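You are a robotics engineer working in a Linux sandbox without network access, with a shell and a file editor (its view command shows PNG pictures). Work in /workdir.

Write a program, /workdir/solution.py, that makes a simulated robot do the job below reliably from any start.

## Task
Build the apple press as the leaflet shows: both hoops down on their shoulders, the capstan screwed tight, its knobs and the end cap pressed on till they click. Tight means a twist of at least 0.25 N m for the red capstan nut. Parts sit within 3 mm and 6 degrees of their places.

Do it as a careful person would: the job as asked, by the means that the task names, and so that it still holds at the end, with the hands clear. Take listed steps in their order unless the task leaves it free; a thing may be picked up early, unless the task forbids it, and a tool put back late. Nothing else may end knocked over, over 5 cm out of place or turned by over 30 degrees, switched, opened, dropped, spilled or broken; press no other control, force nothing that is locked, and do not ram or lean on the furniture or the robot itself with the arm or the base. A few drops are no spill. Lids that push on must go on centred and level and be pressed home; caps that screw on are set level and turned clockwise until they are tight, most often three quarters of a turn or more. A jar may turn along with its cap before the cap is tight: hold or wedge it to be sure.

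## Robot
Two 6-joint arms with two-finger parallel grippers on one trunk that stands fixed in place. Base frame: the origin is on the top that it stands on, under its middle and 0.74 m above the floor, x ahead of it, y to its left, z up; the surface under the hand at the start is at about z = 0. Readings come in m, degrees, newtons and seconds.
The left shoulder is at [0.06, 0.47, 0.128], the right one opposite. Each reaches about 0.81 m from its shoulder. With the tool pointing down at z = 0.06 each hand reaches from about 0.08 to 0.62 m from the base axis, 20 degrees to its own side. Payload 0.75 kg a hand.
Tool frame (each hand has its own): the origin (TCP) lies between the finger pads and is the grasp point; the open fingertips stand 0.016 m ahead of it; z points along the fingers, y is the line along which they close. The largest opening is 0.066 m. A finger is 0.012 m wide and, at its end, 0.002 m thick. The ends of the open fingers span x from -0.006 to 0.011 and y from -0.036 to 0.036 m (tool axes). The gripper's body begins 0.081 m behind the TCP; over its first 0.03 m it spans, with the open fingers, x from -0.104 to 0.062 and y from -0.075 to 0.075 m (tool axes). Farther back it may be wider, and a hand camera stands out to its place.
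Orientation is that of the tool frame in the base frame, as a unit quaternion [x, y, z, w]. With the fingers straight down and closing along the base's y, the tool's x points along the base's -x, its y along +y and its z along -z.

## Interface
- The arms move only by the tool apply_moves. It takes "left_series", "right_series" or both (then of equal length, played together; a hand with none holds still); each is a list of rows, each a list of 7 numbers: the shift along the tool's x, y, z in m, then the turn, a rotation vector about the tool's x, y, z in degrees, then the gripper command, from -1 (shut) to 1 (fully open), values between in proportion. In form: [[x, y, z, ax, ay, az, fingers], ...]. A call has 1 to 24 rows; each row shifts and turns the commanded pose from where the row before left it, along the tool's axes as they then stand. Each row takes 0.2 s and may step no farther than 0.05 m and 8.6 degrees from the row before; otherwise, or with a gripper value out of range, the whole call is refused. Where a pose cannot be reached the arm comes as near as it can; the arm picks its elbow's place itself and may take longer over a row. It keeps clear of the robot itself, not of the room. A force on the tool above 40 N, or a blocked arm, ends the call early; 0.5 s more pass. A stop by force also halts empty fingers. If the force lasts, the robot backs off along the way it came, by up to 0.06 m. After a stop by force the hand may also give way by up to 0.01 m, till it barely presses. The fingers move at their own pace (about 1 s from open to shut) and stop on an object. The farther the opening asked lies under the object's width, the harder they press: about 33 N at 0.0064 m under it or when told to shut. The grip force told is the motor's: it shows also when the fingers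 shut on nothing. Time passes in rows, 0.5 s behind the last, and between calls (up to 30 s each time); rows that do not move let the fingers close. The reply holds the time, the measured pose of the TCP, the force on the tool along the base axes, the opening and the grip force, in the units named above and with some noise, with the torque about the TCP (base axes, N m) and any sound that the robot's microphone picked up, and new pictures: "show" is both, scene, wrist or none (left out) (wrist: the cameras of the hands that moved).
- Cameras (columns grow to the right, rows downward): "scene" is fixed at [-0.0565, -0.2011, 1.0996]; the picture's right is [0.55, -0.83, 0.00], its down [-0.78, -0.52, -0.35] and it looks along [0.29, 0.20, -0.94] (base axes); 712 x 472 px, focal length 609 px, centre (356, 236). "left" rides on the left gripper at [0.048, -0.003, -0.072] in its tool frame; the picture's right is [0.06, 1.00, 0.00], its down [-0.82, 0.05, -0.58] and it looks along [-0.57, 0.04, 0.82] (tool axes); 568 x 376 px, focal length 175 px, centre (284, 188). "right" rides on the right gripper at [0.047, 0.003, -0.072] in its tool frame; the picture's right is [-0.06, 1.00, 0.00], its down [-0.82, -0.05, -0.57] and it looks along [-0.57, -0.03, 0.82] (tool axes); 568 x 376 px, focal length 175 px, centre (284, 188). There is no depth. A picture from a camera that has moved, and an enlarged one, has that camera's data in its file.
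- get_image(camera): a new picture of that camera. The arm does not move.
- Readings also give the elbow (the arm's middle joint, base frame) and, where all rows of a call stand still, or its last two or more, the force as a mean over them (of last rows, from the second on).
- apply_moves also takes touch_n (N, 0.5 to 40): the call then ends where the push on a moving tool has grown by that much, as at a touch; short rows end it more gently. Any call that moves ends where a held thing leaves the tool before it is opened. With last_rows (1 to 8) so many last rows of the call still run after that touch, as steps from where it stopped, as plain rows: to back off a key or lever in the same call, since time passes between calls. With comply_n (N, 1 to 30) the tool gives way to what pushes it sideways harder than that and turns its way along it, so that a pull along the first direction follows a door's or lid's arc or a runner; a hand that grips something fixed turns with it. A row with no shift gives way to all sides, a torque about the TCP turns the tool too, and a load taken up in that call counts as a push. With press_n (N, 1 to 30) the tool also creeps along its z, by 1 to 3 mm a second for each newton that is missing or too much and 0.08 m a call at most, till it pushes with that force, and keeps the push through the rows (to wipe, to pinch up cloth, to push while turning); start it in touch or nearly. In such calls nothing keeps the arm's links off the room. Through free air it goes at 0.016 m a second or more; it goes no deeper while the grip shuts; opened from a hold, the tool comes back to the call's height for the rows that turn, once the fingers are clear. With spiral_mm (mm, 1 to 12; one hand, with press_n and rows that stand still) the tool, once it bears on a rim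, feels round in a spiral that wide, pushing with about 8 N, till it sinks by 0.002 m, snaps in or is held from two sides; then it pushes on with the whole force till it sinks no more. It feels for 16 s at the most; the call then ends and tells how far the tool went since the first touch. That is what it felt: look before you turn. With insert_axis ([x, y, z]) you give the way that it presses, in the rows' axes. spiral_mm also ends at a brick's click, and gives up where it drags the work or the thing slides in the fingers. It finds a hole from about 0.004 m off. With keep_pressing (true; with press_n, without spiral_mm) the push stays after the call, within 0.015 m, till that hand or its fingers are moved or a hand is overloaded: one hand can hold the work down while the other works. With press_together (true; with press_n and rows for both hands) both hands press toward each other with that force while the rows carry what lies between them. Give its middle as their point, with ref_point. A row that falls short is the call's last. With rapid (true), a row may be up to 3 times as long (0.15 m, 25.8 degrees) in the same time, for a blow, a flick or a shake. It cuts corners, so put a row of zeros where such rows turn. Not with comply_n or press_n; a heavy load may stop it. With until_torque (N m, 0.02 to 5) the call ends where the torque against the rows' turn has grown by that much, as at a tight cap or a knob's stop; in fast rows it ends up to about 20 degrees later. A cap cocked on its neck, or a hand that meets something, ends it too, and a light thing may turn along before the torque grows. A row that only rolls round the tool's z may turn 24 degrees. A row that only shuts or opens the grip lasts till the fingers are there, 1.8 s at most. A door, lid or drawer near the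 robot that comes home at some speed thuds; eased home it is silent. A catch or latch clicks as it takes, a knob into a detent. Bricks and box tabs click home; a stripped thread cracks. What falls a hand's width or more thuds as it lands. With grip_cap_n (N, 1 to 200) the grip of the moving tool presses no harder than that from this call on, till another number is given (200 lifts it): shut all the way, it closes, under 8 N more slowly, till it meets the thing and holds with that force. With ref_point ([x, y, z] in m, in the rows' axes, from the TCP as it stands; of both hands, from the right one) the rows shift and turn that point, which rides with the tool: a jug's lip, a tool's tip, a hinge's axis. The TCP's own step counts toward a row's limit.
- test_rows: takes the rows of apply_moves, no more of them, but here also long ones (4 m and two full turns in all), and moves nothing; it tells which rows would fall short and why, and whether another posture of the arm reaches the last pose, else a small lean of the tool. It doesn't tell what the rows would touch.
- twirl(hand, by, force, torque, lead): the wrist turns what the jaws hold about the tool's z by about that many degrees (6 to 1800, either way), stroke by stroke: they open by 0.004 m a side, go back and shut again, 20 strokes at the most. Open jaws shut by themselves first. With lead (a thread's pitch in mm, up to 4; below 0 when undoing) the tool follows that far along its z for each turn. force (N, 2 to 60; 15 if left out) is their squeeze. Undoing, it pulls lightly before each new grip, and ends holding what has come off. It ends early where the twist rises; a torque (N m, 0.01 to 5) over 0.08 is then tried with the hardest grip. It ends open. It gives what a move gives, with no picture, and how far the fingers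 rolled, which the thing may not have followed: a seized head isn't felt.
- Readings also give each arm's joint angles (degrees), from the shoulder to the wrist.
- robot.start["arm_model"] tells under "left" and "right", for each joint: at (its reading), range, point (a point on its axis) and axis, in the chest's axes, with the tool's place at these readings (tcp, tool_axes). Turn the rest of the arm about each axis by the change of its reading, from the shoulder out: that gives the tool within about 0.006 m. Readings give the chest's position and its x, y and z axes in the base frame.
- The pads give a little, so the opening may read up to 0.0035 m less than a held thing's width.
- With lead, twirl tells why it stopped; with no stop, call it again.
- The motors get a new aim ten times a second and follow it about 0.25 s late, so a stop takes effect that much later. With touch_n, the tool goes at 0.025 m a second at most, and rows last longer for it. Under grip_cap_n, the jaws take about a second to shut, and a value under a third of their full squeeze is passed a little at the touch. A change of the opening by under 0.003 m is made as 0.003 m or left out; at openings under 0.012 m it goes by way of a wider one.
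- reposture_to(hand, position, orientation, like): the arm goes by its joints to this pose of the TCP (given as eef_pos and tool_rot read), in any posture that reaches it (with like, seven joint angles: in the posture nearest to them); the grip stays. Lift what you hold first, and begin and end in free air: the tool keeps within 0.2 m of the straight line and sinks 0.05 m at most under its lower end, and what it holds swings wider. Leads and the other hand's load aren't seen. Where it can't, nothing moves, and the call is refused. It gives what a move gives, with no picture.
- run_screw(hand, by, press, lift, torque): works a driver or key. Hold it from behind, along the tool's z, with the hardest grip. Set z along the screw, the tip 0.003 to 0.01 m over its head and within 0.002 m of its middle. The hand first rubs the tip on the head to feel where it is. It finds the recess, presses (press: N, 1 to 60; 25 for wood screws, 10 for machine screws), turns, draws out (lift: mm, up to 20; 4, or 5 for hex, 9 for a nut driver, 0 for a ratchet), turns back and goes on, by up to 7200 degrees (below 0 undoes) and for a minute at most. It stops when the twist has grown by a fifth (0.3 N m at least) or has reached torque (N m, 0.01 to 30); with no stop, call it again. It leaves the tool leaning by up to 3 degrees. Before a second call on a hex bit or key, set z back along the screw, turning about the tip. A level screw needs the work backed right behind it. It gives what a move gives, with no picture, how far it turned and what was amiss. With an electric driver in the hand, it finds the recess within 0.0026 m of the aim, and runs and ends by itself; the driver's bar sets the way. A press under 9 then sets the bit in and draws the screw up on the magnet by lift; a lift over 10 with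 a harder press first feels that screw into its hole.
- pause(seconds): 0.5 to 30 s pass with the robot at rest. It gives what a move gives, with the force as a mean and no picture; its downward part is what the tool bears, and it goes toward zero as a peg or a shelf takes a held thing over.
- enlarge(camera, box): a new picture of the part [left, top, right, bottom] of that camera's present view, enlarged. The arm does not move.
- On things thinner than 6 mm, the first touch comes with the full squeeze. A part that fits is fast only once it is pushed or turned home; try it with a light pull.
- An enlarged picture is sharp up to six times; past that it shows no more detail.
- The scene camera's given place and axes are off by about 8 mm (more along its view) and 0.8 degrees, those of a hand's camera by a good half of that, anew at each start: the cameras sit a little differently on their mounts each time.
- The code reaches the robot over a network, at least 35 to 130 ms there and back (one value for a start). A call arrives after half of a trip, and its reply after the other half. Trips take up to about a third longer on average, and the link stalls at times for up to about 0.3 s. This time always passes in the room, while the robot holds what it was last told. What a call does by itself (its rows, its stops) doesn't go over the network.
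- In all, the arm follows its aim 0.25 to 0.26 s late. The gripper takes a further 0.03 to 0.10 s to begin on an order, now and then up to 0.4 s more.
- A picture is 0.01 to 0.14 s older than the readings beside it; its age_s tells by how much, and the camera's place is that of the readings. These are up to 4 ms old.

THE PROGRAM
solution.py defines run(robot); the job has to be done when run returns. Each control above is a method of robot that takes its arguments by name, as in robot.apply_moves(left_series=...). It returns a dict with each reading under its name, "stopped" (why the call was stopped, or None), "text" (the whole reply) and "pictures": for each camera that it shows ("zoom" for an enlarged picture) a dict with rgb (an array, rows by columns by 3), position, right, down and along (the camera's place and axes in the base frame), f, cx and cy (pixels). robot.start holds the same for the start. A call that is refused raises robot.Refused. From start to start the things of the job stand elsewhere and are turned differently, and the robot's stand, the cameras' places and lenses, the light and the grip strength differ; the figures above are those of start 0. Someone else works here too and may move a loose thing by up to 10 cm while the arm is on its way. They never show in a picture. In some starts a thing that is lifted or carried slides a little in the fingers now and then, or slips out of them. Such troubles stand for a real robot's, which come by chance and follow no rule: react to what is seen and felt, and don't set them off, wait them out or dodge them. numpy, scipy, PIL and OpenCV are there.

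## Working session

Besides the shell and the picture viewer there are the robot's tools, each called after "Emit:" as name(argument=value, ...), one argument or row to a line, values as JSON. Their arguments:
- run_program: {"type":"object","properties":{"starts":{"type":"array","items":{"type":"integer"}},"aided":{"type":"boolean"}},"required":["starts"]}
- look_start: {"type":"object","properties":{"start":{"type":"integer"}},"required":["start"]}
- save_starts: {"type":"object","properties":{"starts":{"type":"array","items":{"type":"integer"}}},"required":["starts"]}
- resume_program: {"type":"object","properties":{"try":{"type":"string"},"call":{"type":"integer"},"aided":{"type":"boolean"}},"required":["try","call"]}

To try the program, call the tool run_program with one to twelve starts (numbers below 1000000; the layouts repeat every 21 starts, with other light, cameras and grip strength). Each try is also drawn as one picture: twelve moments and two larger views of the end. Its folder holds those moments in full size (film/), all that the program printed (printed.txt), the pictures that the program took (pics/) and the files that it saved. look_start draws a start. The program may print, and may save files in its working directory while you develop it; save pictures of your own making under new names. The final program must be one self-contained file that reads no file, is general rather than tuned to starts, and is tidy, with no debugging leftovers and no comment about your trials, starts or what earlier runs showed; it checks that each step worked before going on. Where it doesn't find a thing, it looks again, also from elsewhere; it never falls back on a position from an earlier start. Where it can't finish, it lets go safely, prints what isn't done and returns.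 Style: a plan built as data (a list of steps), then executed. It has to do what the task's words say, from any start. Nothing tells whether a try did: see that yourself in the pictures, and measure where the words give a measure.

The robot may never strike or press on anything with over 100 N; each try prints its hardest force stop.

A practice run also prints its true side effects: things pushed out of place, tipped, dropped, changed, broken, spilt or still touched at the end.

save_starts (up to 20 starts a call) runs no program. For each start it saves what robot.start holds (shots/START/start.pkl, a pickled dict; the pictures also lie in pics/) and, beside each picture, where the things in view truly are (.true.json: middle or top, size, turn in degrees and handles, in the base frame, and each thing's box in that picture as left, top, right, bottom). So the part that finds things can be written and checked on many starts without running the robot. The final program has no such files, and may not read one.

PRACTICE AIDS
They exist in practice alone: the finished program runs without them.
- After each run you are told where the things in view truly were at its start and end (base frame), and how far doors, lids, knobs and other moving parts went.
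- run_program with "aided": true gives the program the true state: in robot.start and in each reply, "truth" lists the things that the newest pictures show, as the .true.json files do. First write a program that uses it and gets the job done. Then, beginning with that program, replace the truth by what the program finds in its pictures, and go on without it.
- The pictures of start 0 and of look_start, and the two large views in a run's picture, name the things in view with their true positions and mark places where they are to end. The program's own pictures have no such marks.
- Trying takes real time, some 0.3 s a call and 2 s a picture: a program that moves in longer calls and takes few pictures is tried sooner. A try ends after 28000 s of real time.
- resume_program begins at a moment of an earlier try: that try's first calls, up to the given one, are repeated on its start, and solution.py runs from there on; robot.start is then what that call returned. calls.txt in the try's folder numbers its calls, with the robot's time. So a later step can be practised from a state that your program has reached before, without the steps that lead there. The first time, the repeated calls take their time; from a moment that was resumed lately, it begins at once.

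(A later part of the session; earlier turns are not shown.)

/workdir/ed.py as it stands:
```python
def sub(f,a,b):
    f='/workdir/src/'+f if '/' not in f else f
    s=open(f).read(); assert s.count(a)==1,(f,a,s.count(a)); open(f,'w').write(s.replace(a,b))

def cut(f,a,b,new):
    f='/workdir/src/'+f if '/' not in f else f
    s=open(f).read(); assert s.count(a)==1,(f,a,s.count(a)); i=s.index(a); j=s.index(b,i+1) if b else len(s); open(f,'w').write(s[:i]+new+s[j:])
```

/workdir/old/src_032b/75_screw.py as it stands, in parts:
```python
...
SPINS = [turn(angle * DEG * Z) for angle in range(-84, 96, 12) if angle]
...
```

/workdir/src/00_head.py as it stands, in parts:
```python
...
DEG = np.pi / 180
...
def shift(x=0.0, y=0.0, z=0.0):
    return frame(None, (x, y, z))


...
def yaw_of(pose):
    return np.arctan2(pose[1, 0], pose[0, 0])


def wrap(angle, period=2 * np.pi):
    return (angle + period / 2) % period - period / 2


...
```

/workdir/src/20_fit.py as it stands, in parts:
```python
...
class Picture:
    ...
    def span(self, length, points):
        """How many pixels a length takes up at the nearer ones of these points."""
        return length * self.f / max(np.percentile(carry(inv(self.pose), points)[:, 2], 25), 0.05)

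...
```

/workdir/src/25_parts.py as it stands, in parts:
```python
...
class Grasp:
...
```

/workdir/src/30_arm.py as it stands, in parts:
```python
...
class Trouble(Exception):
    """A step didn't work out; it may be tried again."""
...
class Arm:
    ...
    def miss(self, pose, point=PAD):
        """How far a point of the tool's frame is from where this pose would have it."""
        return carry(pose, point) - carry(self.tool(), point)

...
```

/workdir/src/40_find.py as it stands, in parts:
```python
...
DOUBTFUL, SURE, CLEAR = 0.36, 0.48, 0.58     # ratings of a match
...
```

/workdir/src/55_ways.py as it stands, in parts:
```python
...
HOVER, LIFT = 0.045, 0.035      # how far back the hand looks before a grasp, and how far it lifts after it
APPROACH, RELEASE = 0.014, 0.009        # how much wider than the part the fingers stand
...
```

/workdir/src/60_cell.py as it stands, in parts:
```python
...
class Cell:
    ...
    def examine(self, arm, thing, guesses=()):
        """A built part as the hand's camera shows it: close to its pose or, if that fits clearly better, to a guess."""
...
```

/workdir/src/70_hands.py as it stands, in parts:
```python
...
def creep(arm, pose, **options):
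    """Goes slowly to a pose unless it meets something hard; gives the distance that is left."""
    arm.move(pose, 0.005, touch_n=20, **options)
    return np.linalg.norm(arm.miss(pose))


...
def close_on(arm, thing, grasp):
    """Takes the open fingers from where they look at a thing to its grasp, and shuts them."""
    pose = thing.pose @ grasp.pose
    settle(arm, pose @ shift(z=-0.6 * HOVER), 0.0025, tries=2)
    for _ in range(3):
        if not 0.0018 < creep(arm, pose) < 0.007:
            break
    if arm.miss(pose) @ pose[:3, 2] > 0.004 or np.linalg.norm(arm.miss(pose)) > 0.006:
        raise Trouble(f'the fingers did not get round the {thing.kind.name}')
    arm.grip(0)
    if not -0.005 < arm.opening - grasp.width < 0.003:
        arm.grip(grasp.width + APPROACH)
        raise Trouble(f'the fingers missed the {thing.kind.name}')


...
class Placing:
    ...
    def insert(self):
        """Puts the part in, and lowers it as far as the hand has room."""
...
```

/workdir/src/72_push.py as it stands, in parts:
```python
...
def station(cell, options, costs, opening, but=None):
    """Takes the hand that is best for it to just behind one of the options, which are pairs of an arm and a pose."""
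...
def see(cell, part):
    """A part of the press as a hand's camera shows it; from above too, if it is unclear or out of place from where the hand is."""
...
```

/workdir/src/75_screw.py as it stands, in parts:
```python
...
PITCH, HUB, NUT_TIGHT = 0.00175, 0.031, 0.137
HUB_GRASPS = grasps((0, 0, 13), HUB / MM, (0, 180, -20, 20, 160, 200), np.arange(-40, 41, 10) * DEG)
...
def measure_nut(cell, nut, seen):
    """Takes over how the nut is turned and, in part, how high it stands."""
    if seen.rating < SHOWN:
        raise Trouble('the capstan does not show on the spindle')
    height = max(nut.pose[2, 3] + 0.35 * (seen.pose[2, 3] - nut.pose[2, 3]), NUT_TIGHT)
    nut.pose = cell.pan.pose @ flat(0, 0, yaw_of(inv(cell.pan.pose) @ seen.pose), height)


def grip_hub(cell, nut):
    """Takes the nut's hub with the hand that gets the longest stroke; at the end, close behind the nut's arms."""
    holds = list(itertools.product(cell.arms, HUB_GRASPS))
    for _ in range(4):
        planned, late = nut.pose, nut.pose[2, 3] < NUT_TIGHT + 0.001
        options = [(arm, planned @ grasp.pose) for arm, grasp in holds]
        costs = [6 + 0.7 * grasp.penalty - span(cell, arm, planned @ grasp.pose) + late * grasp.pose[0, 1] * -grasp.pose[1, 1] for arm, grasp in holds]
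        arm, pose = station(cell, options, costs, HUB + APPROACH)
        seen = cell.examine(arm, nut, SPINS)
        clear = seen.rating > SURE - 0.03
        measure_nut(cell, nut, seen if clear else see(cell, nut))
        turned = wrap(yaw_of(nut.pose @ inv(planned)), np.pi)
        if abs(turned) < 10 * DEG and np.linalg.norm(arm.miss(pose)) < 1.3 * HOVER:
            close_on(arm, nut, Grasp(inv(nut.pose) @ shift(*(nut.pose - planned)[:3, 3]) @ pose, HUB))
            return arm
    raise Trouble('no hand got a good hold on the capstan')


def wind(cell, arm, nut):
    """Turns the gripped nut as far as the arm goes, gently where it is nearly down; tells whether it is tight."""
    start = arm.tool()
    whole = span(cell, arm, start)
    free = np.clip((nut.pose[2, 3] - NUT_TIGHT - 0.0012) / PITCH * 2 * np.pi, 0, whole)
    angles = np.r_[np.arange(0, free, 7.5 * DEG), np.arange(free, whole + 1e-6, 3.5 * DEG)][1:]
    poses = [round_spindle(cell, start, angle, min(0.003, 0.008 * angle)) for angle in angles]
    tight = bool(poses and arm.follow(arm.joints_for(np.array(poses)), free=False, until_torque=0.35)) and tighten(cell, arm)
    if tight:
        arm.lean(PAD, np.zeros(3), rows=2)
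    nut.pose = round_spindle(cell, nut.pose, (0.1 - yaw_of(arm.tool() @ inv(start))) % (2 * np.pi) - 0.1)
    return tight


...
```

```bash
cd /workdir; cat > /tmp/e.py <<'EOF'
import sys; sys.path.insert(0,'/workdir')
from ed import *
cut('75_screw.py','def grip_hub','def wind','''def grip_hub(cell, nut):
    """Takes the nut's hub with the hand that gets the longest stroke; at the end, close behind the nut's arms.

    If the nut shows poorly from where the hand waits, it is measured once from above.
    """
    holds, doubted = list(itertools.product(cell.arms, HUB_GRASPS)), False
    for _ in range(5):
        planned, late = nut.pose, nut.pose[2, 3] < NUT_TIGHT + 0.001
        options = [(arm, planned @ grasp.pose) for arm, grasp in holds]
        costs = [6 + 0.7 * grasp.penalty - span(cell, arm, planned @ grasp.pose) - late * grasp.pose[0, 1] * grasp.pose[1, 1]
                 for arm, grasp in holds]
        arm, pose = station(cell, options, costs, HUB + APPROACH)
        seen = cell.examine(arm, nut, SPINS)
        if seen.rating > SURE - 0.03:
            measure_nut(cell, nut, seen)
        elif not doubted:
            measure_nut(cell, nut, see(cell, nut))
            doubted = True
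        turned = wrap(yaw_of(nut.pose @ inv(planned)), np.pi)
        if abs(turned) < 10 * DEG and np.linalg.norm(arm.miss(pose)) < 1.3 * HOVER:
            close_on(arm, nut, Grasp(inv(nut.pose) @ shift(*(nut.pose - planned)[:3, 3]) @ pose, HUB))
            return arm
    raise Trouble('no hand got a good hold on the capstan')


''')
sub('70_hands.py','''    for _ in range(3):
        if not 0.0018 < creep(arm, pose) < 0.007:''','''    for enough in (0.0018, 0.0022, 0.003, 0.004):
        if not enough < creep(arm, pose) < 0.007:''')
EOF
python3 /tmp/e.py; awk 'length>125{print FILENAME":"FNR": "length}' src/*.py | wc -l; cat src/10_mesh.py src/20_fit.py src/25_parts.py
```

```text
40

# ---------------------------------------------------------------- shapes

COLOURS = {'table': (130, 150, 130), 'red': (185, 55, 55), 'oak': (190, 135, 75), 'beech': (235, 180, 115),
           'walnut': (125, 68, 38), 'ply': (155, 98, 55), 'steel': (160, 168, 188), 'black': (34, 34, 37),
           'brass': (180, 150, 50), 'paper': (250, 245, 230)}


class Mesh:
    """Closed triangle surfaces, each lofted through rings of points (given in mm)."""

    def __init__(self, *solids):
        points, faces, colours, self.spans = [], [], [], []
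        count = 0
        for rings, hollow, colour in solids:
            rings = np.asarray(rings, float) * MM
            k, n = rings.shape[:2]
            index = np.arange(k * n).reshape(k, n)
            a, b = (index, np.roll(index, -1, 0)) if hollow else (index[:-1], index[1:])
            a2, b2 = np.roll(a, -1, 1), np.roll(b, -1, 1)
            tris = [np.stack([a, a2, b2], -1).reshape(-1, 3), np.stack([a, b2, b], -1).reshape(-1, 3)]
            if not hollow:
                for ring in (index[0][::-1], index[-1]):
                    tris.append(np.stack([np.full(n - 2, ring[0]), ring[1:-1], ring[2:]], -1))
            tris, corners = np.vstack(tris), rings.reshape(-1, 3)
            if np.linalg.det(corners[tris]).sum() < 0:
                tris = tris[:, ::-1]
            points.append(corners)
            faces.append(tris + count)
            colours += [COLOURS[colour]] * len(tris)
            self.spans.append(slice(count, count + k * n))
            count += k * n
        self.points, self.faces, self.colours = np.vstack(points), np.vstack(faces), np.array(colours, float)
        corners = self.points[self.faces]
        self.normals = unit(np.cross(corners[:, 1] - corners[:, 0], corners[:, 2] - corners[:, 0]))
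        sides = np.stack([self.faces, np.roll(self.faces, -1, 1)], -1).reshape(-1, 2)
        order = np.argsort(sides.min(1) * count + sides.max(1), kind='stable')
        self.edges = sides[order[::2]]
        self.wings = np.stack([order[::2], order[1::2]], -1) // 3
        first, second = self.normals[self.wings[:, 0]], self.normals[self.wings[:, 1]]
        self.sharp = (first * second).sum(1) < np.cos(32 * DEG)
        self.middle = (self.points.min(0) + self.points.max(0)) / 2
        self.radius = np.linalg.norm(self.points - self.middle, axis=1).max()

    def skin(self, spacing):
        """Points all over the surface, about this far apart."""
        corners = self.points[self.faces]
        spots = []
        for triangle in corners:
            lengths = np.linalg.norm(triangle - np.roll(triangle, 1, 0), axis=1)
            a, b, c = np.roll(triangle, -lengths.argmin() - 1, 0)
            u, v = np.meshgrid(*(np.linspace(0, 1, int(1.5 * size / spacing) + 2) for size in (lengths.max(), lengths.min())))
            spots.append(a + u.reshape(-1, 1) * (b - a + v.reshape(-1, 1) * (c - b)))
        spots = np.vstack([self.points, *spots])
        return spots[np.unique(np.floor(spots / spacing) @ [1, 1e3, 1e6], return_index=True)[1]]


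def lathe(colour, profile, hollow=False, pose=None, sides=32):
    """A solid of revolution about z from a profile of (radius, height) pairs."""
    angles = np.arange(sides) * 2 * np.pi / sides
    grow = 1 + (np.pi / sides) ** 2 / 3
    rings = np.array([np.c_[grow * r * np.cos(angles), grow * r * np.sin(angles), np.full(sides, z)] for r, z in profile])
    return (rings if pose is None else carry(pose, rings)), hollow, colour


def tube(colour, inner, outer, low, high, sides=32):
    return lathe(colour, [(inner, low), (outer, low), (outer, high), (inner, high)], True, sides=sides)


def prism(colour, outline, low, high, pose=None):
    rings = np.array([[(x, y, z) for x, y in outline] for z in (low, high)])
    return (rings if pose is None else carry(pose, rings)), False, colour


def box(colour, xs, ys, zs, pose=None):
    return prism(colour, [(xs[0], ys[0]), (xs[1], ys[0]), (xs[1], ys[1]), (xs[0], ys[1])], *zs, pose)


# ---------------------------------------------------------------- pictures and model fitting

class Picture:
    """A camera picture; pose is the camera's frame (right, down, along) in the base frame."""

    def __init__(self, data, gain=1.0):
        self.smooth = cv2.GaussianBlur(np.minimum(np.float32(data['rgb']) * np.float32(gain), 255), (0, 0), 0.7)
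        self.f, self.centre = data['f'], np.array([data['cx'], data['cy']]) - 0.5
        self.size = np.array(self.smooth.shape[1::-1])
        u, _, vt = np.linalg.svd(np.c_[data['right'], data['down'], data['along']])
        self.told = frame(u @ vt, data['position'])
        self.pose = self.told
        self.doubt = 1e-4       # how far off the camera's height may be
        self.covers = []        # the robot's own meshes in view, with their poses in the camera's frame

    def shrunk(self, scale):
        small = copy.copy(self)
        small.smooth = cv2.resize(self.smooth, None, fx=scale, fy=scale, interpolation=cv2.INTER_AREA)
        small.f, small.centre = self.f * scale, (self.centre + 0.5) * scale - 0.5
        small.size = np.array(small.smooth.shape[1::-1])
        return small

    def pixels(self, points):
        """Where points of the camera's frame show."""
        return self.centre + self.f * points[..., :2] / np.maximum(points[..., 2:], 1e-3)

    def project(self, points):
        return self.pixels(carry(inv(self.pose), points))

    def span(self, length, points):
        """How many pixels a length takes up at the nearer ones of these points."""
        return length * self.f / max(np.percentile(carry(inv(self.pose), points)[:, 2], 25), 0.05)

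    def inside(self, pixels, margin=0):
        return ((pixels >= margin) & (pixels <= self.size - 1 - margin)).all(-1)

    def on_plane(self, pixels, height=0.0):
        """The points at this height that show at the pixels."""
        rays = (np.asarray(pixels, float) - self.centre) / self.f @ self.pose[:3, :2].T + self.pose[:3, 2]
        return self.pose[:3, 3] + rays * (height - self.pose[2, 3]) / np.minimum(rays[..., 2:], -1e-3)

    def sample(self, image, pixels):
        where = pixels.astype(np.float32)
        return cv2.remap(image, where[..., 0], where[..., 1], cv2.INTER_LINEAR, borderMode=cv2.BORDER_REPLICATE)


def facets(picture, mesh, pose):
    """A mesh's corners in the camera's frame, which faces are turned to it, and their shaded colours."""
    points = carry(pose, mesh.points)
    normals = mesh.normals @ pose[:3, :3].T
    front = (normals * points[mesh.faces[:, 0]]).sum(1) < 0
    return points, front, mesh.colours * (0.62 + 0.38 * normals @ picture.pose[2, :3])[:, None]


def fronts(picture, placed):
    """The triangles that these meshes, each with its pose, turn to the camera, and their colours."""
    triangles, colours = [], []
    for mesh, pose in placed:
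        points, front, shades = facets(picture, mesh, pose)
        triangles.append(points[mesh.faces[front]])
        colours.append(shades[front])
    return np.vstack(triangles), np.vstack(colours)


def depths_behind(rays, triangles):
    """For each ray and triangle, the depth at which they meet (infinite where they don't)."""
    weights = np.cross(np.roll(triangles, -1, 1), np.roll(triangles, -2, 1))
    weights /= np.minimum((weights[:, 0] * triangles[:, 0]).sum(1), -1e-18)[:, None, None]
    a, b, c = (rays.astype(np.float32) @ weights[:, k].T.astype(np.float32) for k in range(3))
    hit = (a >= 0) & (b >= 0) & (c >= 0)
    depths = np.full(a.shape, np.inf, np.float32)
    depths[hit] = 1 / np.maximum(a[hit] + b[hit] + c[hit], 1e-9)
    return depths


def thinned(chosen, most):
    """The places of at most so many of the chosen ones, evenly spread."""
    places = np.flatnonzero(chosen)
    return places[np.linspace(0, len(places) - 1, min(len(places), most)).astype(int)]


class Outline:
    """Points on the visible edges of a mesh, with the picture's edges that lie near each."""

    def __init__(self, picture, mesh, pose, blockers, reach, most=500):
        self.picture = picture
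        points, front, shades = facets(picture, mesh, pose)
        seen = front[mesh.wings]
        chosen = np.flatnonzero(((seen[:, 0] != seen[:, 1]) | (mesh.sharp & seen[:, 0]))
                                & (points[mesh.edges, 2].min(1) > 0.005))
        ends = picture.pixels(points[mesh.edges[chosen]])
        lengths = np.minimum(np.linalg.norm(ends[:, 1] - ends[:, 0], axis=1), 600)
        total = np.cumsum(lengths)
        marks = np.arange(1.0, lengths.sum(), 2.5)
        which = np.searchsorted(total, marks)
        edge, share = chosen[which], (1 - (total[which] - marks) / lengths[which])[:, None]
        spots = points[mesh.edges[edge, 0]] * (1 - share) + points[mesh.edges[edge, 1]] * share
        pixels = picture.pixels(spots)
        along = unit(ends[which, 1] - ends[which, 0])
        keep = thinned(picture.inside(pixels, 3), 3 * most)
        edge, share, spots, pixels, along = (v[keep] for v in (edge, share, spots, pixels, along))

        triangles, colours = fronts(picture, [(mesh, pose), *blockers])
        corners = picture.pixels(triangles)
        near = (corners.max(1) >= pixels.min(0, initial=1e9)).all(1) & (corners.min(1) <= pixels.max(0, initial=-1e9)).all(1)
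        near[0] = True
        gaps = depths_behind(spots / spots[:, 2:], triangles[near]) - spots[:, 2:].astype(np.float32)
        keep = thinned(gaps.min(1) > -0.7 * MM, most)
        gaps[gaps < 0.7 * MM] = np.inf
        behind = np.where(np.isfinite(gaps.min(1))[:, None], colours[near][gaps.argmin(1)], COLOURS['table'])
        wings = mesh.wings[edge]
        left, right = (np.where(front[wings[:, k]][:, None], shades[wings[:, k]], behind) for k in (0, 1))
        expected = np.where((front[wings[:, 0]] | front[wings[:, 1]])[:, None], right - left, 0)[keep]

        self.ends, self.share = mesh.edges[edge[keep]], share[keep]
        self.points = mesh.points[self.ends[:, 0]] * (1 - self.share) + mesh.points[self.ends[:, 1]] * self.share
        self.pixels, along = pixels[keep], along[keep]
        self.across = np.c_[-along[:, 1], along[:, 0]]
        self.worth = np.clip(np.linalg.norm(expected, axis=1) / 60, 0.15, 1)
        self.offsets, self.strengths = self._edges(along, expected, int(reach))

    def _edges(self, along, expected, reach, count=5):
        """The strongest steps of colour across each edge point; those that go the wrong way count little."""
        if not len(self.pixels):
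            return np.zeros((0, count)), np.zeros((0, count))
        steps = np.arange(-reach - 2, reach + 3)
        line = self.pixels[:, None] + steps[:, None] * self.across[:, None]
        profile = sum(self.picture.sample(self.picture.smooth, line + k * along[:, None]) for k in (-1.2, 0, 1.2)) / 3
        slope = profile[:, 2:] - profile[:, :-2]
        size = np.linalg.norm(slope, axis=2)
        a, b, c = size[:, :-2], size[:, 1:-1], size[:, 2:]
        agrees = (unit(slope[:, 1:-1]) * unit(expected)[:, None]).sum(2)
        contrast = b / (40 + profile[:, 2:-2].mean(2))
        strength = contrast ** 2 / (contrast ** 2 + 0.12 ** 2) * (b >= a) * (b > c)
        strength *= 1 - self.worth[:, None] * np.clip(0.55 - agrees, 0, 0.85)
        offset = steps[2:-2] + 0.5 * (a - c) / np.minimum(a - 2 * b + c, -1e-6)
        best = np.argsort(-strength, axis=1)[:, :count]
        return np.take_along_axis(np.clip(offset, -reach - 1, reach + 1), best, 1), np.take_along_axis(strength, best, 1)

    def moved(self, pose):
        """How far each point lies across its edge from where it was, with the mesh at this pose."""
        return ((self.picture.pixels(carry(pose, self.points)) - self.pixels) * self.across).sum(1)

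    def match(self, moved, spread):
        """For each point, the offset of the edge that it belongs to, a weight, and how well it matches."""
        likely = self.strengths * np.exp(-0.5 * ((self.offsets - moved[:, None]) / spread) ** 2)
        total = likely.sum(1)
        target = (likely * self.offsets).sum(1) / np.maximum(total, 1e-9)
        return target, self.worth * total / (total + 0.15), np.minimum(total, 1)


@dataclass
class Fit:
    x: np.ndarray
    covariance: np.ndarray
    scores: list
    counts: list

    @property
    def score(self):
        return np.dot(self.scores, self.counts) / max(sum(self.counts), 1)


def narrowing(widest, last=3):
    """Search widths, each at least a third of the one before."""
    return np.geomspace(max(widest, last), last, max(3, int(np.ceil(np.log(widest / last) / np.log(3))) + 1))


def fit(targets, poses_of, prior, reaches=(10, 4), start=None):
    """Finds the numbers x for which the meshes' edges lie best on those in the pictures.

    targets are (picture, mesh, blockers); poses_of(x) gives each mesh's pose in its camera's frame.
    prior holds the spreads (or the covariance) of x about zero; reaches are the search widths in pixels.
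    """
    prior = np.asarray(prior, float)
    firmness = np.linalg.inv(np.diag(prior ** 2) if prior.ndim == 1 else prior)
    x = np.zeros(len(prior)) if start is None else np.array(start, float)
    for reach in reaches:
        outlines = [Outline(picture, mesh, pose, blockers, reach)
                    for (picture, mesh, blockers), pose in zip(targets, poses_of(x))]

        def moved(values):
            return [outline.moved(pose) for outline, pose in zip(outlines, poses_of(values))]

        slopes = np.stack([np.concatenate(moved(x + 1e-5 * e)) for e in np.eye(len(x))], 1) / 1e-5
        for spread in np.geomspace(reach / 2, max(0.8, reach / 8), 9):
            now = moved(x)
            matches = [outline.match(offsets, spread) for outline, offsets in zip(outlines, now)]
            target, weight, _ = (np.concatenate(v) for v in zip(*matches))
            weighted = slopes.T * weight / (2.0 + spread) ** 2
            information = weighted @ slopes + firmness
            x = x + np.linalg.solve(information, weighted @ (target - np.concatenate(now)) - firmness @ x)
    counts = [outline.worth.sum() for outline in outlines]
    scores = [outline.match(offsets, 1.2)[2] @ outline.worth / max(count, 1e-9)
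              for outline, offsets, count in zip(outlines, moved(x), counts)]
    return Fit(x, np.linalg.inv(information), scores, counts)



# ---------------------------------------------------------------- the parts (sizes in mm)

FLOOR, SOLE, RIM, SPINDLE_TOP, BASKET = 24.3, 26.0, 42.8, 172.0, 46.0


def pan_mesh():
    solids = [lathe('red', [(88, 19), (91.7, 21.7), (91.7, 38.8), (87.6, 38.8), (87.6, FLOOR), (69.8, FLOOR), (69.8, RIM),
                            (66.2, RIM), (66.2, FLOOR), (5.5, FLOOR), (5.5, 69)], sides=40),
              lathe('steel', [(5.9, 69), (5.9, 164), (4.8, SPINDLE_TOP)], sides=16),
              lathe('red', [(6.7, 88), (6.7, 112)], pose=shift(z=27) @ turn(-90 * DEG * Y), sides=16)]
    for k in range(8):
        solids.append(box('red', (42.5, 45.3), (-17.3, 17.3), (FLOOR, RIM), turn(k * 45 * DEG * Z)))
        solids.append(prism('red', [(43.6, 0), (64.4, -8.6), (64.4, 8.6)], FLOOR, 41.9, turn((k + 0.5) * 45 * DEG * Z)))
    return Mesh(*solids)


def stave_mesh():
    """Its origin is the foot of the flat face, and x points out of the basket."""
    def ring(radius, z, half=16.05, face=0.0):
        back = [(np.sqrt(radius ** 2 - y ** 2) - BASKET, y, z) for y in np.linspace(-half, half, 5)]
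        return [(face, half, z), (face, -half, z), *back]

    steps = [(65.05, 0), (65.05, 31), (61.05, 31.1), (61.05, 72.8), (57.05, 73.8), (57.05, 91), (53.05, 97.1, 14.55, 1.45)]
    return Mesh(([ring(*step) for step in steps], False, 'oak'))


def capstan_mesh():
    arm = [(52.2 + 8.4 * np.cos(a), 8.4 * np.sin(a)) for a in np.linspace(-90, 90, 7) * DEG] + [(10, 8.4), (10, -8.4)]
    solids = [tube('red', 6.5, 15.5, 0, 20, 24)]
    for side in (np.eye(4), turn(np.pi * Z)):
        solids.append(prism('red', arm, 7.2, 15.9, side))
        solids.append(lathe('steel', [(3.95, 15.9), (3.95, 30.3), (2.5, 32)], pose=side @ shift(52.1), sides=12))
    return Mesh(*solids)


def finger_mesh(opening, whole=True):
    """Both fingers in the tool's frame: their wedges and, if whole, the loops that hide part of the view."""
    solids = []
    for side in (1, -1):
        rings = []
        for back in (0, 70):
            low, high, z = -1.9 - 0.343 * back, 8.4 + 0.195 * back, 14.7 - back
            inner = opening / MM / 2 - 0.15 + 0.092 * back
            outer = inner + 0.5 + 0.356 * back
            rings.append([(low, side * inner, z), (high, side * inner, z), (high, side * outer, z), (low, side * outer, z)])
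        solids.append((rings, False, 'black'))
        if whole:
            solids.append(box('black', (10, 33), side * (opening / MM / 2 + np.array([3, 30])), (-62, -41)))
    return Mesh(*solids)


def stand_mesh():
    """The robot's fixed parts: the pole in the middle and the feet of both arms."""
    solids = [lathe('steel', [(56, 0), (56, 25), (34, 35), (34, 80)], sides=12),
              lathe('steel', [(27, 0), (32, 680)], pose=shift(3, 0, 60) @ turn(-17.3 * DEG * Y), sides=8)]
    for side in (1, -1):
        solids.append(lathe('black', [(110, 0), (110, 15), (72, 20), (72, 170)], pose=shift(60, 470 * side), sides=16))
        solids.append(box('black', (-125, 0), (side * 410, side * 530), (0, 65)))
    return Mesh(*solids)


def guard_mesh():
    """The room round those parts that the robot won't let a hand into."""
    solids = [lathe('steel', [(63, 0), (63, 51), (42, 52), (42, 89)], sides=16),
              lathe('steel', [(37, 0), (37, 680)], pose=shift(-5, 0, 60) @ turn(-16 * DEG * Y), sides=12)]
    for side in (1, -1):
        solids.append(lathe('black', [(112, 0), (112, 100), (72, 101), (72, 170)], pose=shift(60, 470 * side), sides=24))
        solids.append(box('black', (-125, 0), (side * 400, side * 540), (0, 75)))
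    return Mesh(*solids)


def rack_mesh(lit=False):
    """The rack that the staves came in, or only those faces of it that lie in the light."""
    solids = [box('beech', (-12, 12), (-103, 103), (7, 8)) if lit else box('beech', (-58, 58), (-105, 105), (0, 8))]
    low = 19.9 if lit else 8
    for side in (1, -1):
        solids += [box('beech', side * np.array(xs), (-105, 105), (low, 21.7)) for xs in ((17.2, 24.8), (47.3, 54.9))]
        solids += [box('beech', (side * 24.8, side * 47.3), (y - 4.9, y + 4.9), (low, 20)) for y in range(-100, 101, 50)]
    return Mesh(*solids)


PAD = np.array([3.3, 0, 11]) * MM       # where the fingertips bear, in the tool's frame
LEANS = np.arange(-60, 61, 10) * DEG
ACROSS = np.r_[-130:-49:10, 50:131:10] * DEG        # leans for a part that lies on its side


@dataclass
class Grasp:
    pose: np.ndarray        # of the tool in the part's frame
    width: float
    penalty: float = 0.0


def grasps(point, width, spins=(0,), leans=LEANS, penalty=0.0, blind=0.0):
    """Grasps at a point (mm). At spin 0 the fingers close along y; the tool leans about that line.

    Upright grasps are best, and those are worst at which the fingers hide the part from the hand's camera.
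    Those at which the part hides the spindle cost blind more.
    """
    return [Grasp(shift(*np.multiply(point, MM)) @ turn(spin * DEG * Z) @ turn((np.pi - lean) * Y) @ shift(*-PAD), width * MM,
                  penalty + 0.7 * lean ** 2 + 1.2 * np.exp(-(lean / DEG / 20 + 1.5) ** 2) + blind * (lean < 15 * DEG))
            for spin in spins for lean in leans]


def endwise(point, width, leans=(0,)):
    """Grasps at which the fingers close along the z of a part that lies on its side; the leans are in degrees."""
    return [Grasp(shift(*np.multiply(point, MM)) @ turn(side * 90 * DEG * X) @ turn(lean * DEG * Y) @ shift(*-PAD), width * MM, 2.0)
            for side in (1, -1) for lean in leans]


def resting(mesh, tip):
    """The mesh's pose on a top after it has tipped about x and y by these angles, with its middle over the origin."""
    pose = turn(tip[1] * DEG * Y) @ turn(tip[0] * DEG * X)
    middle = carry(pose, mesh.middle)
    return shift(-middle[0], -middle[1], -carry(pose, mesh.points)[:, 2].min()) @ pose


@dataclass(eq=False)
class Kind:
    name: str
    mesh: Mesh
    tint: str
    count: int = 1
    turns: int = 24         # how many turns about its axis leave it the same; 24 stands for round
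    trim: str = ''          # the tint of its smaller pieces
    grasps: list = field(default_factory=list)
    tips: tuple = ()        # the turns by which it can lie on its side
    low_grasps: list = field(default_factory=list)      # more grasps for it then

    def __post_init__(self):
        self.rests = [np.eye(4)] + [resting(self.mesh, tip) for tip in self.tips]
        self.height = self.mesh.points[:, 2].max()
        self.skin = self.mesh.skin(2.5 * MM if self.mesh.radius < 0.2 else 8 * MM)
        self.twins = np.array([turn(2 * np.pi * k / self.turns * Z) for k in range(self.turns)])


STAND = Kind('stand', stand_mesh(), 'black', turns=1)
STAND.skin = guard_mesh().skin(8 * MM)
PAN = Kind('pan', pan_mesh(), 'red', turns=1)
LEAFLET = Kind('leaflet', Mesh(box('paper', (0, 298), (-210, 210), (0, 1), turn(-59 * DEG * Y))), 'pale', turns=1)
RACK = Kind('rack', rack_mesh(), 'wood', turns=2)
DRAIN = Kind('drain plate', Mesh(lathe('steel', [(7.4, 0), (40.8, 0), (40.8, 3), (12.8, 3), (12.8, 18), (7.4, 18)], True)),
             'pale', grasps=grasps((0, 0, 12.5), 25.6, blind=0.8))
STAVE = Kind('stave', stave_mesh(), 'wood', 8, 1, tips=((90, 0), (-90, 0), (0, -90), (0, 83.6)),
             grasps=grasps((5.5, 0, 83), 11, (90, -90)) + grasps((4.5, 0, 83), 32.1, (0, 180), penalty=1.5),
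             low_grasps=grasps((7.5, 0, 60), 15, (90, -90), ACROSS) + grasps((9, 0, 60), 32.1, (0, 180), ACROSS)
             + grasps((5, 0, 60), 32.1, (0, 180), ACROSS))
BLACK_HOOP = Kind('black hoop', Mesh(tube('black', 62, 65, 0, 18, 48)), 'black', grasps=grasps((0, 63.5, 13), 3, (0, 180)))
SILVER_HOOP = Kind('silver hoop', Mesh(tube('steel', 58, 60.7, 0, 13, 48)), 'pale', grasps=grasps((0, 59.3, 8.5), 2.7, (0, 180)))
PRESS_PLATE = Kind('press plate', Mesh(tube('ply', 7, 40.4, 0, 16), tube('red', 7, 17.8, 16, 28)), 'wood',
                   trim='red', grasps=grasps((0, 0, 24), 35.6, blind=0.8))
BLOCK = Kind('block', Mesh(tube('beech', 6.9, 24, 0, 28)), 'wood', 2, tips=((0, 90),),
             grasps=grasps((0, 0, 20), 48), low_grasps=grasps((0, 0, 15), 48, leans=ACROSS) + endwise((0, 0, 14), 28))
WASHER = Kind('washer', Mesh(tube('brass', 7.2, 16.6, 0, 9)), 'brass', grasps=grasps((0, 0, 6.5), 33.2))
CAPSTAN = Kind('capstan', capstan_mesh(), 'red', turns=2, trim='pale', tips=((90, 0), (90, 7), (90, -7), (137, 0)),
               grasps=grasps((0, 0, 13), 31), low_grasps=endwise((32, 0, 11.5), 8.7, (-30, -15, 0, 15, 165, 180, 195, 210))
               + grasps((0, 0, -1.2), 31, (90, -90), ACROSS[np.abs(ACROSS) > 85 * DEG], penalty=1.0))
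KNOB = Kind('knob', Mesh(lathe('walnut', [(4, 14), (4, 0), (10.3, 0), (10.3, 16.8), (11.76, 26.2), (8.8, 32.6), (3.6, 33.9)],
                               sides=24)), 'wood', 2, tips=((0, 86.8),),
            grasps=grasps((0, 0, 12), 20.6), low_grasps=grasps((0, 0, 12), 20.6, leans=ACROSS) + endwise((0, 0, 17), 33.9))
CAP = Kind('end cap', Mesh(lathe('black', [(10.5, 0), (10.5, 12.6), (10.1, 13.8), (9, 14.8), (7.4, 15.5), (5.5, 15.8)])), 'black',
           tips=((0, 90),), grasps=grasps((0, 0, 8.5), 21), low_grasps=grasps((0, 0, 7), 21, leans=ACROSS) + endwise((0, 0, 7.9), 15.8))
LOOSE = [PRESS_PLATE, CAPSTAN, BLACK_HOOP, SILVER_HOOP, DRAIN, BLOCK, WASHER, STAVE, KNOB, CAP]


@dataclass(eq=False)
class Thing:
    kind: Kind
    pose: np.ndarray
    rating: float = 1.0     # how well it matched the last picture that showed it

    @property
    def middle(self):
        return carry(self.pose, self.kind.mesh.middle)

    @property
    def points(self):
        return carry(self.pose, self.kind.mesh.points)

    @property
    def upright(self):
        return self.pose[2, 2] > 0.9
```

```bash
cd /workdir; cat src/40_find.py src/50_space.py
```

```text
# ---------------------------------------------------------------- finding things in a picture

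BENCH = np.array([[-0.09, -0.55], [0.74, 0.57]])
RACK_TOPS = rack_mesh(lit=True)
DOUBTFUL, SURE, CLEAR = 0.36, 0.48, 0.58     # ratings of a match


def over_bench(picture):
    ground = picture.on_plane(np.dstack(np.meshgrid(*map(np.arange, picture.size))))[..., :2]
    return ((ground > BENCH[0]) & (ground < BENCH[1])).all(-1)


def gain_for(picture):
    """How much a dark camera's pictures have to be brightened for the bench to look as usual."""
    return max(1.0, 150 / np.percentile(picture.smooth[over_bench(picture), 1] + 1, 70))


def tints(picture):
    """Which pixels have the colour of the bench and of each sort of part; the bench gives the white balance."""
    logs = np.log(picture.smooth + 4)
    warm, blue, light = logs[..., 0] - logs[..., 1], logs[..., 2] - logs[..., 1], logs[..., 1]
    bench = over_bench(picture) & (np.hypot(warm + 0.06, blue + 0.14) < 0.17) & (warm + blue < -0.06) & (light > 4.1)
    usual = [np.median(v[bench]) for v in (warm, blue, light)] if bench.mean() > 0.02 else (-0.05, -0.14, 5.1)
    warm, blue, light = warm - usual[0], blue - usual[1], light - usual[2]
    strength, hue = np.hypot(warm, blue), np.arctan2(blue, warm) / DEG
    red = (warm > 0.35) & ((hue > -10) | (warm > 0.9))
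    glare = picture.smooth[..., 0] > 243
    return {'bench': (strength < 0.07) & (light > -0.3) & ~glare, 'red': red,
            'wood': (strength > 0.11) & (hue > -58) & (hue < -10) & ~red | glare & (blue < -0.03) & (blue > -0.35),
            'brass': (strength > 0.25) & (hue < -56) & (hue > -110) | glare & (blue < 0.04),
            'black': (light < -0.6) & (strength < 0.3),
            'pale': (warm + blue > 0.08) & (strength < 0.3) & (hue > -10) & (light > -0.6) | glare & (blue > 0)}


def tinted(picture, thing, blockers):
    """What share of a thing's bare surface has its tint in the picture."""
    pose, kind = inv(picture.pose) @ thing.pose, thing.kind
    spots = carry(pose, kind.skin[::max(1, len(kind.skin) // 900)])
    spots = spots[picture.inside(picture.pixels(spots)) & (spots[:, 2] > 0.005)]
    depths = depths_behind(spots / spots[:, 2:], fronts(picture, [(kind.mesh, pose), *blockers])[0]).min(1)
    columns, rows = np.round(picture.pixels(spots[depths > spots[:, 2] - 0.7 * MM])).astype(int).T
    return tints(picture)[kind.tint][rows, columns].sum() / (len(rows) + 1)


def stamp(picture, mesh, pose):
    """A mesh's silhouette and the pixel of its upper left corner."""
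    points, front, _ = facets(picture, mesh, pose)
    pixels = np.clip(picture.pixels(points), -picture.size, 2 * picture.size)
    corner = np.floor(pixels.min(0)).astype(int)
    image = np.zeros((np.ceil(pixels.max(0)).astype(int) - corner + 1)[::-1], np.uint8)
    for triangle in ((pixels - corner) * 16).astype(np.int32)[mesh.faces[front]]:
        cv2.fillConvexPoly(image, triangle, 1, shift=4)
    return image, corner


def window(image, corner, size):
    """A cut from an image, with zeros where it reaches over the edge."""
    return cv2.warpAffine(image, np.c_[np.eye(2), -np.asarray(corner)], tuple(map(int, size)), flags=cv2.INTER_NEAREST)


def silhouette(picture, mesh, pose):
    image, corner = stamp(picture, mesh, pose)
    return window(image, -corner, picture.size) > 0


def disc(radius):
    return cv2.getStructuringElement(cv2.MORPH_ELLIPSE, (2 * int(radius) + 1,) * 2)


class Search:
    """Explains a picture's coloured patches, the largest first, by things that rest on the bench or the rack."""

    def __init__(self, picture, known):
        distance = np.linalg.norm(picture.on_plane(picture.size / 2) - picture.pose[:3, 3])
        self.picture = picture.shrunk(min(1, 1800 * distance / picture.f))
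        self.small = picture.shrunk(min(1, 800 * distance / picture.f))
        self.fine = self.small.f / distance * MM        # pixels to a millimetre
        self.back = inv(picture.pose)
        self.tints = tints(self.small)
        robot = cv2.morphologyEx(self.tints['black'].astype(np.uint8), cv2.MORPH_OPEN, disc(18 * self.fine))
        self.open = over_bench(self.small) & (cv2.dilate(robot, disc(3 * self.fine)) == 0)
        self.known = []
        for mesh, pose in picture.covers:
            self.strike(mesh, pose, 2)
        for thing in known:
            self.accept(thing, 4)

    def strike(self, mesh, pose, margin):
        if carry(pose, mesh.middle)[2] > 0.02:
            self.open &= cv2.dilate(silhouette(self.small, mesh, pose).astype(np.uint8), disc(margin * self.fine + 0.5)) == 0

    def accept(self, thing, margin=2):
        self.known.append(thing)
        before = self.open.copy()
        self.strike(thing.kind.mesh, self.back @ thing.pose, margin)
        if thing.kind is RACK:
            self.reopen(before & silhouette(self.small, RACK_TOPS, self.back @ thing.pose))

    def reopen(self, tops):
        """Lets the rack's bright tops count as bench, so that a darker stave shows against them."""
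        tops = cv2.erode(tops.astype(np.uint8), disc(1.5 * self.fine)) > 0
        if tops.sum() > 20:
            light = self.small.smooth[..., 1]
            bright = tops & (light > 0.68 * np.percentile(light[tops], 70))
            self.tints = {name: mask | bright if name == 'bench' else mask & ~bright for name, mask in self.tints.items()}
            self.open |= tops

    def values(self, kind):
        """What each pixel says for a thing of this kind that would cover it."""
        own = self.tints[kind.tint] | self.tints[kind.trim or kind.tint]
        other = 0.0 if kind in (LEAFLET, SILVER_HOOP) else 0.25
        return (self.open * np.where(own, 1, np.where(self.tints['bench'], -1, -other))).astype(np.float32)

    def supported(self, kind, pose):
        """The pose, raised onto the rack if it lies over that."""
        middle = carry(pose, kind.mesh.middle)
        for rack in (thing for thing in self.known if thing.kind is RACK):
            if (np.abs(carry(inv(rack.pose), middle)[:2]) < [0.058, 0.105]).all():
                lying = kind.mesh.radius > 0.03 and (kind is not STAVE or pose[2, 2] < 0.5)
                return shift(z=(21.7 if lying else 8) * MM - carry(pose, kind.mesh.points)[:, 2].min()) @ pose
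        return pose

    def slide(self, kind, pose, values, slack):
        """Shifts a pose along the bench to where its silhouette gains most."""
        image, corner = stamp(self.small, kind.mesh, self.back @ pose)
        size = np.array(image.shape[::-1])
        slack = np.ceil(slack * size).astype(int)
        gains = cv2.matchTemplate(window(values, corner - slack, size + 2 * slack), image.astype(np.float32), cv2.TM_CCORR)
        _, gain, _, place = cv2.minMaxLoc(gains)
        middle = carry(pose, kind.mesh.middle)
        return gain, shift(*(self.small.on_plane(self.small.project(middle) + place - slack, middle[2]) - middle)) @ pose

    def proposals(self, kind, seed):
        """The poses near a pixel that fit the colours best, a few for each way that the kind can rest."""
        values, found = self.values(kind), []
        for rest in kind.rests:
            upright, middle = rest[2, 2] > 0.9, carry(rest, kind.mesh.middle)
            spot = self.small.on_plane(seed, middle[2])
            yaws = np.arange(0, 360 / kind.turns if upright else 360, 15 if kind.mesh.radius > 0.055 else 30) * DEG
            tried = [self.slide(kind, flat(*spot[:2], yaw) @ shift(*-middle[:2]) @ rest, values, 0.55)
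                     for yaw in yaws if kind is not LEAFLET or np.cos(yaw) > 0.9]
            found += sorted(tried, key=lambda pair: -pair[0])[:6 if upright else 3]
        return [self.slide(kind, self.supported(kind, pose), values, 0.1) for _, pose in found]

    def judge(self, kind, pose):
        """Fits the edges; gives how well edges and colours agree, how many pixels speak for it, and the pose."""
        middle = carry(pose, kind.mesh.middle)
        near = [(thing.kind.mesh, self.back @ thing.pose) for thing in self.known if np.linalg.norm(thing.middle - middle) < 0.16]

        ray, doubt = unit(middle - self.picture.pose[:3, 3]), self.picture.doubt

        def seen(x):
            return self.back @ about(middle, twist(np.r_[x[3] * ray, x[4:], 0]) @ flat(*x[:3])) @ pose

        reach = self.picture.span(0.003 + 0.06 * kind.mesh.radius, carry(pose, kind.mesh.points))
        found = fit([(self.picture, kind.mesh, self.picture.covers + near)], lambda x: [seen(x)],
                    [0.006, 0.006, 0.3, doubt, 5 * doubt, 5 * doubt], narrowing(max(reach, 6), 4))
        image, corner = stamp(self.small, kind.mesh, seen(found.x))
        values = window(self.values(kind), corner, image.shape[::-1])[image > 0]
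        share = values.sum() / (np.count_nonzero(values) + 0.25 * np.sum(values == 0) + 1)
        return found.score * np.clip(share + 0.3, 0, 1), values.sum(), about(middle, flat(*found.x[:3])) @ pose

    def clashes(self, kind, pose):
        points = carry(pose, kind.skin[::4])
        return any(np.mean(cKDTree(carry(other.pose, other.kind.skin)).query(points, distance_upper_bound=0.003)[0] < 1) > 0.25
                   for other in self.known if other.kind is not RACK and np.linalg.norm(other.middle - points[0]) < 0.15)

    def shows(self, thing, tint=None):
        """What share of a thing lies in the part of the picture that isn't explained yet (and has this tint)."""
        if carry(self.back, thing.middle)[2] < 0.05 or not self.small.inside(self.small.project(thing.middle)):
            return 0.0
        image, corner = stamp(self.small, thing.kind.mesh, self.back @ thing.pose)
        return window((self.open & self.tints.get(tint, True)).astype(np.uint8), corner, image.shape[::-1])[image > 0].mean()

    def confirm(self, thing):
        """The thing as the picture shows it close to where it was."""
        near = self.slide(thing.kind, thing.pose, self.values(thing.kind), 0.008 / thing.kind.mesh.radius)[1]
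        rating, _, pose = max((self.judge(thing.kind, pose) for pose in (thing.pose, near)), key=lambda option: option[0])
        return Thing(thing.kind, pose, rating)

    def find(self, wanted, least=DOUBTFUL):
        """The things in view that aren't known yet; wanted lists their kinds, one entry for each."""
        found, wanted = [], list(wanted)
        for tint in dict.fromkeys(kind.tint for kind in wanted):
            fresh = np.ones_like(self.open)
            for _ in range(60):
                kinds = dict.fromkeys(kind for kind in wanted if kind.tint == tint)
                patches = (self.tints[tint] & self.open & fresh).astype(np.float32)
                density = cv2.GaussianBlur(patches, (0, 0), 4 * self.fine) * patches
                _, peak, _, seed = cv2.minMaxLoc(density + 0.1 * cv2.blur(density, (int(60 * self.fine),) * 2) * patches)
                if peak < 0.15 or not kinds:
                    break
                options = [(gain, kind, pose) for kind in kinds for gain, pose in self.proposals(kind, seed)]
                rated = []
                for gain, kind, pose in sorted(options, key=lambda option: -option[0]):
                    if gain > 0.7 * max((option[1] for option in rated if option[0] > SURE), default=0):
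                        rating, gain, pose = self.judge(kind, pose)
                        rated += [(rating, gain, pose, kind)] * int(rating > least and not self.clashes(kind, pose))
                radius = 12 * self.fine + cv2.distanceTransform(patches.astype(np.uint8), cv2.DIST_L2, 3)[seed[::-1]]
                if rated:
                    rating, _, pose, kind = max(rated, key=lambda option: option[0] * max(option[1], 0) ** 0.5)
                    found.append(Thing(kind, pose, rating))
                    self.accept(found[-1])
                    radius = 6 * self.fine
                    if rating > least + SURE - DOUBTFUL:
                        wanted.remove(kind)
                fresh &= cv2.circle(np.zeros(fresh.shape, np.uint8), seed, int(radius), 1, -1) == 0
        return sorted(found, key=lambda thing: -thing.rating)


# ---------------------------------------------------------------- room to move

PARTS_TOP, LEAFLET_TOP = 0.115, 0.255       # no loose part is higher than the one, nothing at all than the other


@functools.lru_cache(maxsize=None)
def hand_spheres(opening):
    """Spheres (x, y, z, radius) in the tool's frame that enclose the fingers, the gripper and its cameras."""
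    half, spheres = opening / MM / 2, []
    for side in (1, -1):
        for back in (1, 4, 8, 13, 19, 26, 34, 43, 53, 64, 76, 88):
            radius = min(0.5 + 0.178 * back, 13)
            for x in np.linspace(-1.9 - 0.343 * back + radius, 8.4 + 0.195 * back - radius, 4 if back < 30 else 3):
                spheres.append((x, side * (half + 0.092 * back + radius), 14.7 - back, 1.12 * radius))
        spheres += [(22, side * (half + 16), -52, 16), (-86, side * 12, -108, 25)]
        spheres += [(x, side * y, -101, 22) for x in (-15, 15) for y in (12, 32, max(half + 22, 40))]
    spheres += [(48, 0, -85, 18), (35, 0, -105, 22), (-50, 0, -118, 26), (0, 0, -130, 36), (0, 0, -165, 38), (0, 0, -200, 42)]
    return np.array(spheres) * MM


def arm_spheres(arm, joints, opening, load=None):
    """The middles (for each row of joints) and the radii of spheres round the forearm, the hand and its load."""
    spheres = hand_spheres(round(opening, 3))
    if load:
        points = carry(load.pose, load.kind.skin[::max(1, len(load.kind.skin) // 160)])
        spheres = np.vstack([spheres, np.c_[points, np.full(len(points), MM)]])
    tools = arm.tool(np.atleast_2d(joints))
    elbows, wrists, _ = arm.links(joints)
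    middles = spheres[:, :3] @ tools[:, :3, :3].transpose(0, 2, 1) + tools[:, None, :3, 3]
    forearm = wrists[:, None] + np.linspace(0.12, 1, 7)[:, None] * (elbows - wrists)[:, None]
    return np.concatenate([middles, forearm], 1), np.r_[spheres[:, 3], np.full(7, 0.042)]


class Space:
    """What an arm has to keep clear of: the bench, these things and its own upper arm."""
    FAR = 0.04

    def __init__(self, things, more=(), floor=0.0):
        self.tree = cKDTree(np.vstack([*(carry(thing.pose, thing.kind.skin) for thing in things), *more]))
        self.floor = floor

    def room(self, arm, joints, opening, load=None):
        """For each row of joints, the least distance to an obstacle and the height of the lowest point."""
        middles, radii = arm_spheres(arm, joints, opening, load)
        distances = middles[..., 2] - self.floor + 0.005 * (radii < 0.003)
        for group in (radii < 0.012, radii >= 0.012):
            nearest = self.tree.query(middles[:, group], distance_upper_bound=self.FAR + radii[group].max())[0]
            distances[:, group] = np.minimum(distances[:, group], nearest)
        upper = arm.links(joints)[0] - arm.shoulder
        offsets = middles[:, :-7] - arm.shoulder
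        along = np.clip((offsets * upper[:, None]).sum(2) / (upper ** 2).sum(1, keepdims=True), 0, 1)
        own = np.linalg.norm(offsets - along[..., None] * upper[:, None], axis=2) - 0.045
        distances[:, :-7] = np.minimum(distances[:, :-7], own)
        return np.minimum((distances - radii).min(1), self.FAR), (middles[..., 2] - radii).min(1)

    def gaps(self, arm, joints, opening, load=None):
        """The least distance to an obstacle for each row of joints; under zero where they aren't allowed."""
        joints = np.atleast_2d(joints)
        allowed = arm.allows(joints)
        return np.where(allowed, self.room(arm, np.where(allowed[:, None], joints, USUAL), opening, load)[0], -1.0)

    def route(self, arm, goal, height):
        """Rows of joints that take the arm to the goal; it draws up and in to get round things and over this height."""
        hops = np.radians([[0, -lift, fold, 0, 0, 0] for lift, fold in ((0, 0), (5, 0), (10, 0), (16, 4), (24, 6), (36, 16), (48, 22))])
        if not arm.allows(goal, -3 * DEG):
            raise Trouble('a place is out of reach')
        best = None
        for first, last in sorted(itertools.product(range(len(hops)), repeat=2), key=sum):
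            path = dense([arm.joints, *np.clip([arm.joints + hops[first], goal + hops[last]], LOWEST, HIGHEST), goal])
            gaps, heights = self.room(arm, path, max(arm.opening, arm.fingers), arm.load)
            places = arm.nominal(path)[:, :3, 3]
            gone = np.r_[0, np.cumsum(np.linalg.norm(np.diff(places, axis=0), axis=1))]

            def surplus(values, level, slope):
                return (values - np.minimum(level, np.minimum(values[0] + slope * gone, values[-1] + slope * (gone[-1] - gone)))).min()

            spare = min(surplus(gaps, 0.024, 0.2) + 0.002, 0.2 * (surplus(heights, height, 0.6) + 0.008))
            if surplus(gaps, 0.009, 0.05) > -0.002 and (best is None or spare > best[0]):
                best = spare, path, gaps
                if spare >= 0:
                    break
        if best is None:
            raise Trouble('there is no free way')
        return paced(arm, *best[1:])


def dense(corners):
    """Joint angles along straight lines between the corners, about a centimetre of the hand's way apart."""
    path = [corners[0]]
    for a, b in zip(corners, corners[1:]):
        path += list(np.linspace(a, b, int(np.ceil(np.abs(b - a) @ [45, 45, 45, 20, 20, 11])) + 1)[1:])
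    return np.array(path + path[-1:] * (len(path) < 2))


def paced(arm, path, gaps):
    """Rows along a path: short where little room is left, and shorter still at the start and the end."""
    poses = arm.nominal(path)
    shifts = np.linalg.norm(np.diff(poses[:, :3, 3], axis=0), axis=1)
    turns = Rotation.from_matrix(poses[:-1, :3, :3].transpose(0, 2, 1) @ poses[1:, :3, :3]).magnitude()
    pace = np.clip(0.3 + minimum_filter1d(gaps, 5)[1:] / 0.03, 0.3, 1)
    rows = np.maximum(np.maximum(shifts / 0.036, turns / (7.5 * DEG)) / pace, np.abs(np.diff(path, axis=0)).max(1) / (12 * DEG))
    total = np.r_[0, np.cumsum(rows + 1e-9)]
    steps = np.minimum(1, 0.35 * (1 + np.minimum(np.arange(int(total[-1]) + 3), np.arange(int(total[-1]) + 3)[::-1])))
    marks = np.cumsum(steps) * total[-1] / steps.sum()
    return np.stack([np.interp(marks, total, column) for column in path.T], 1)
```

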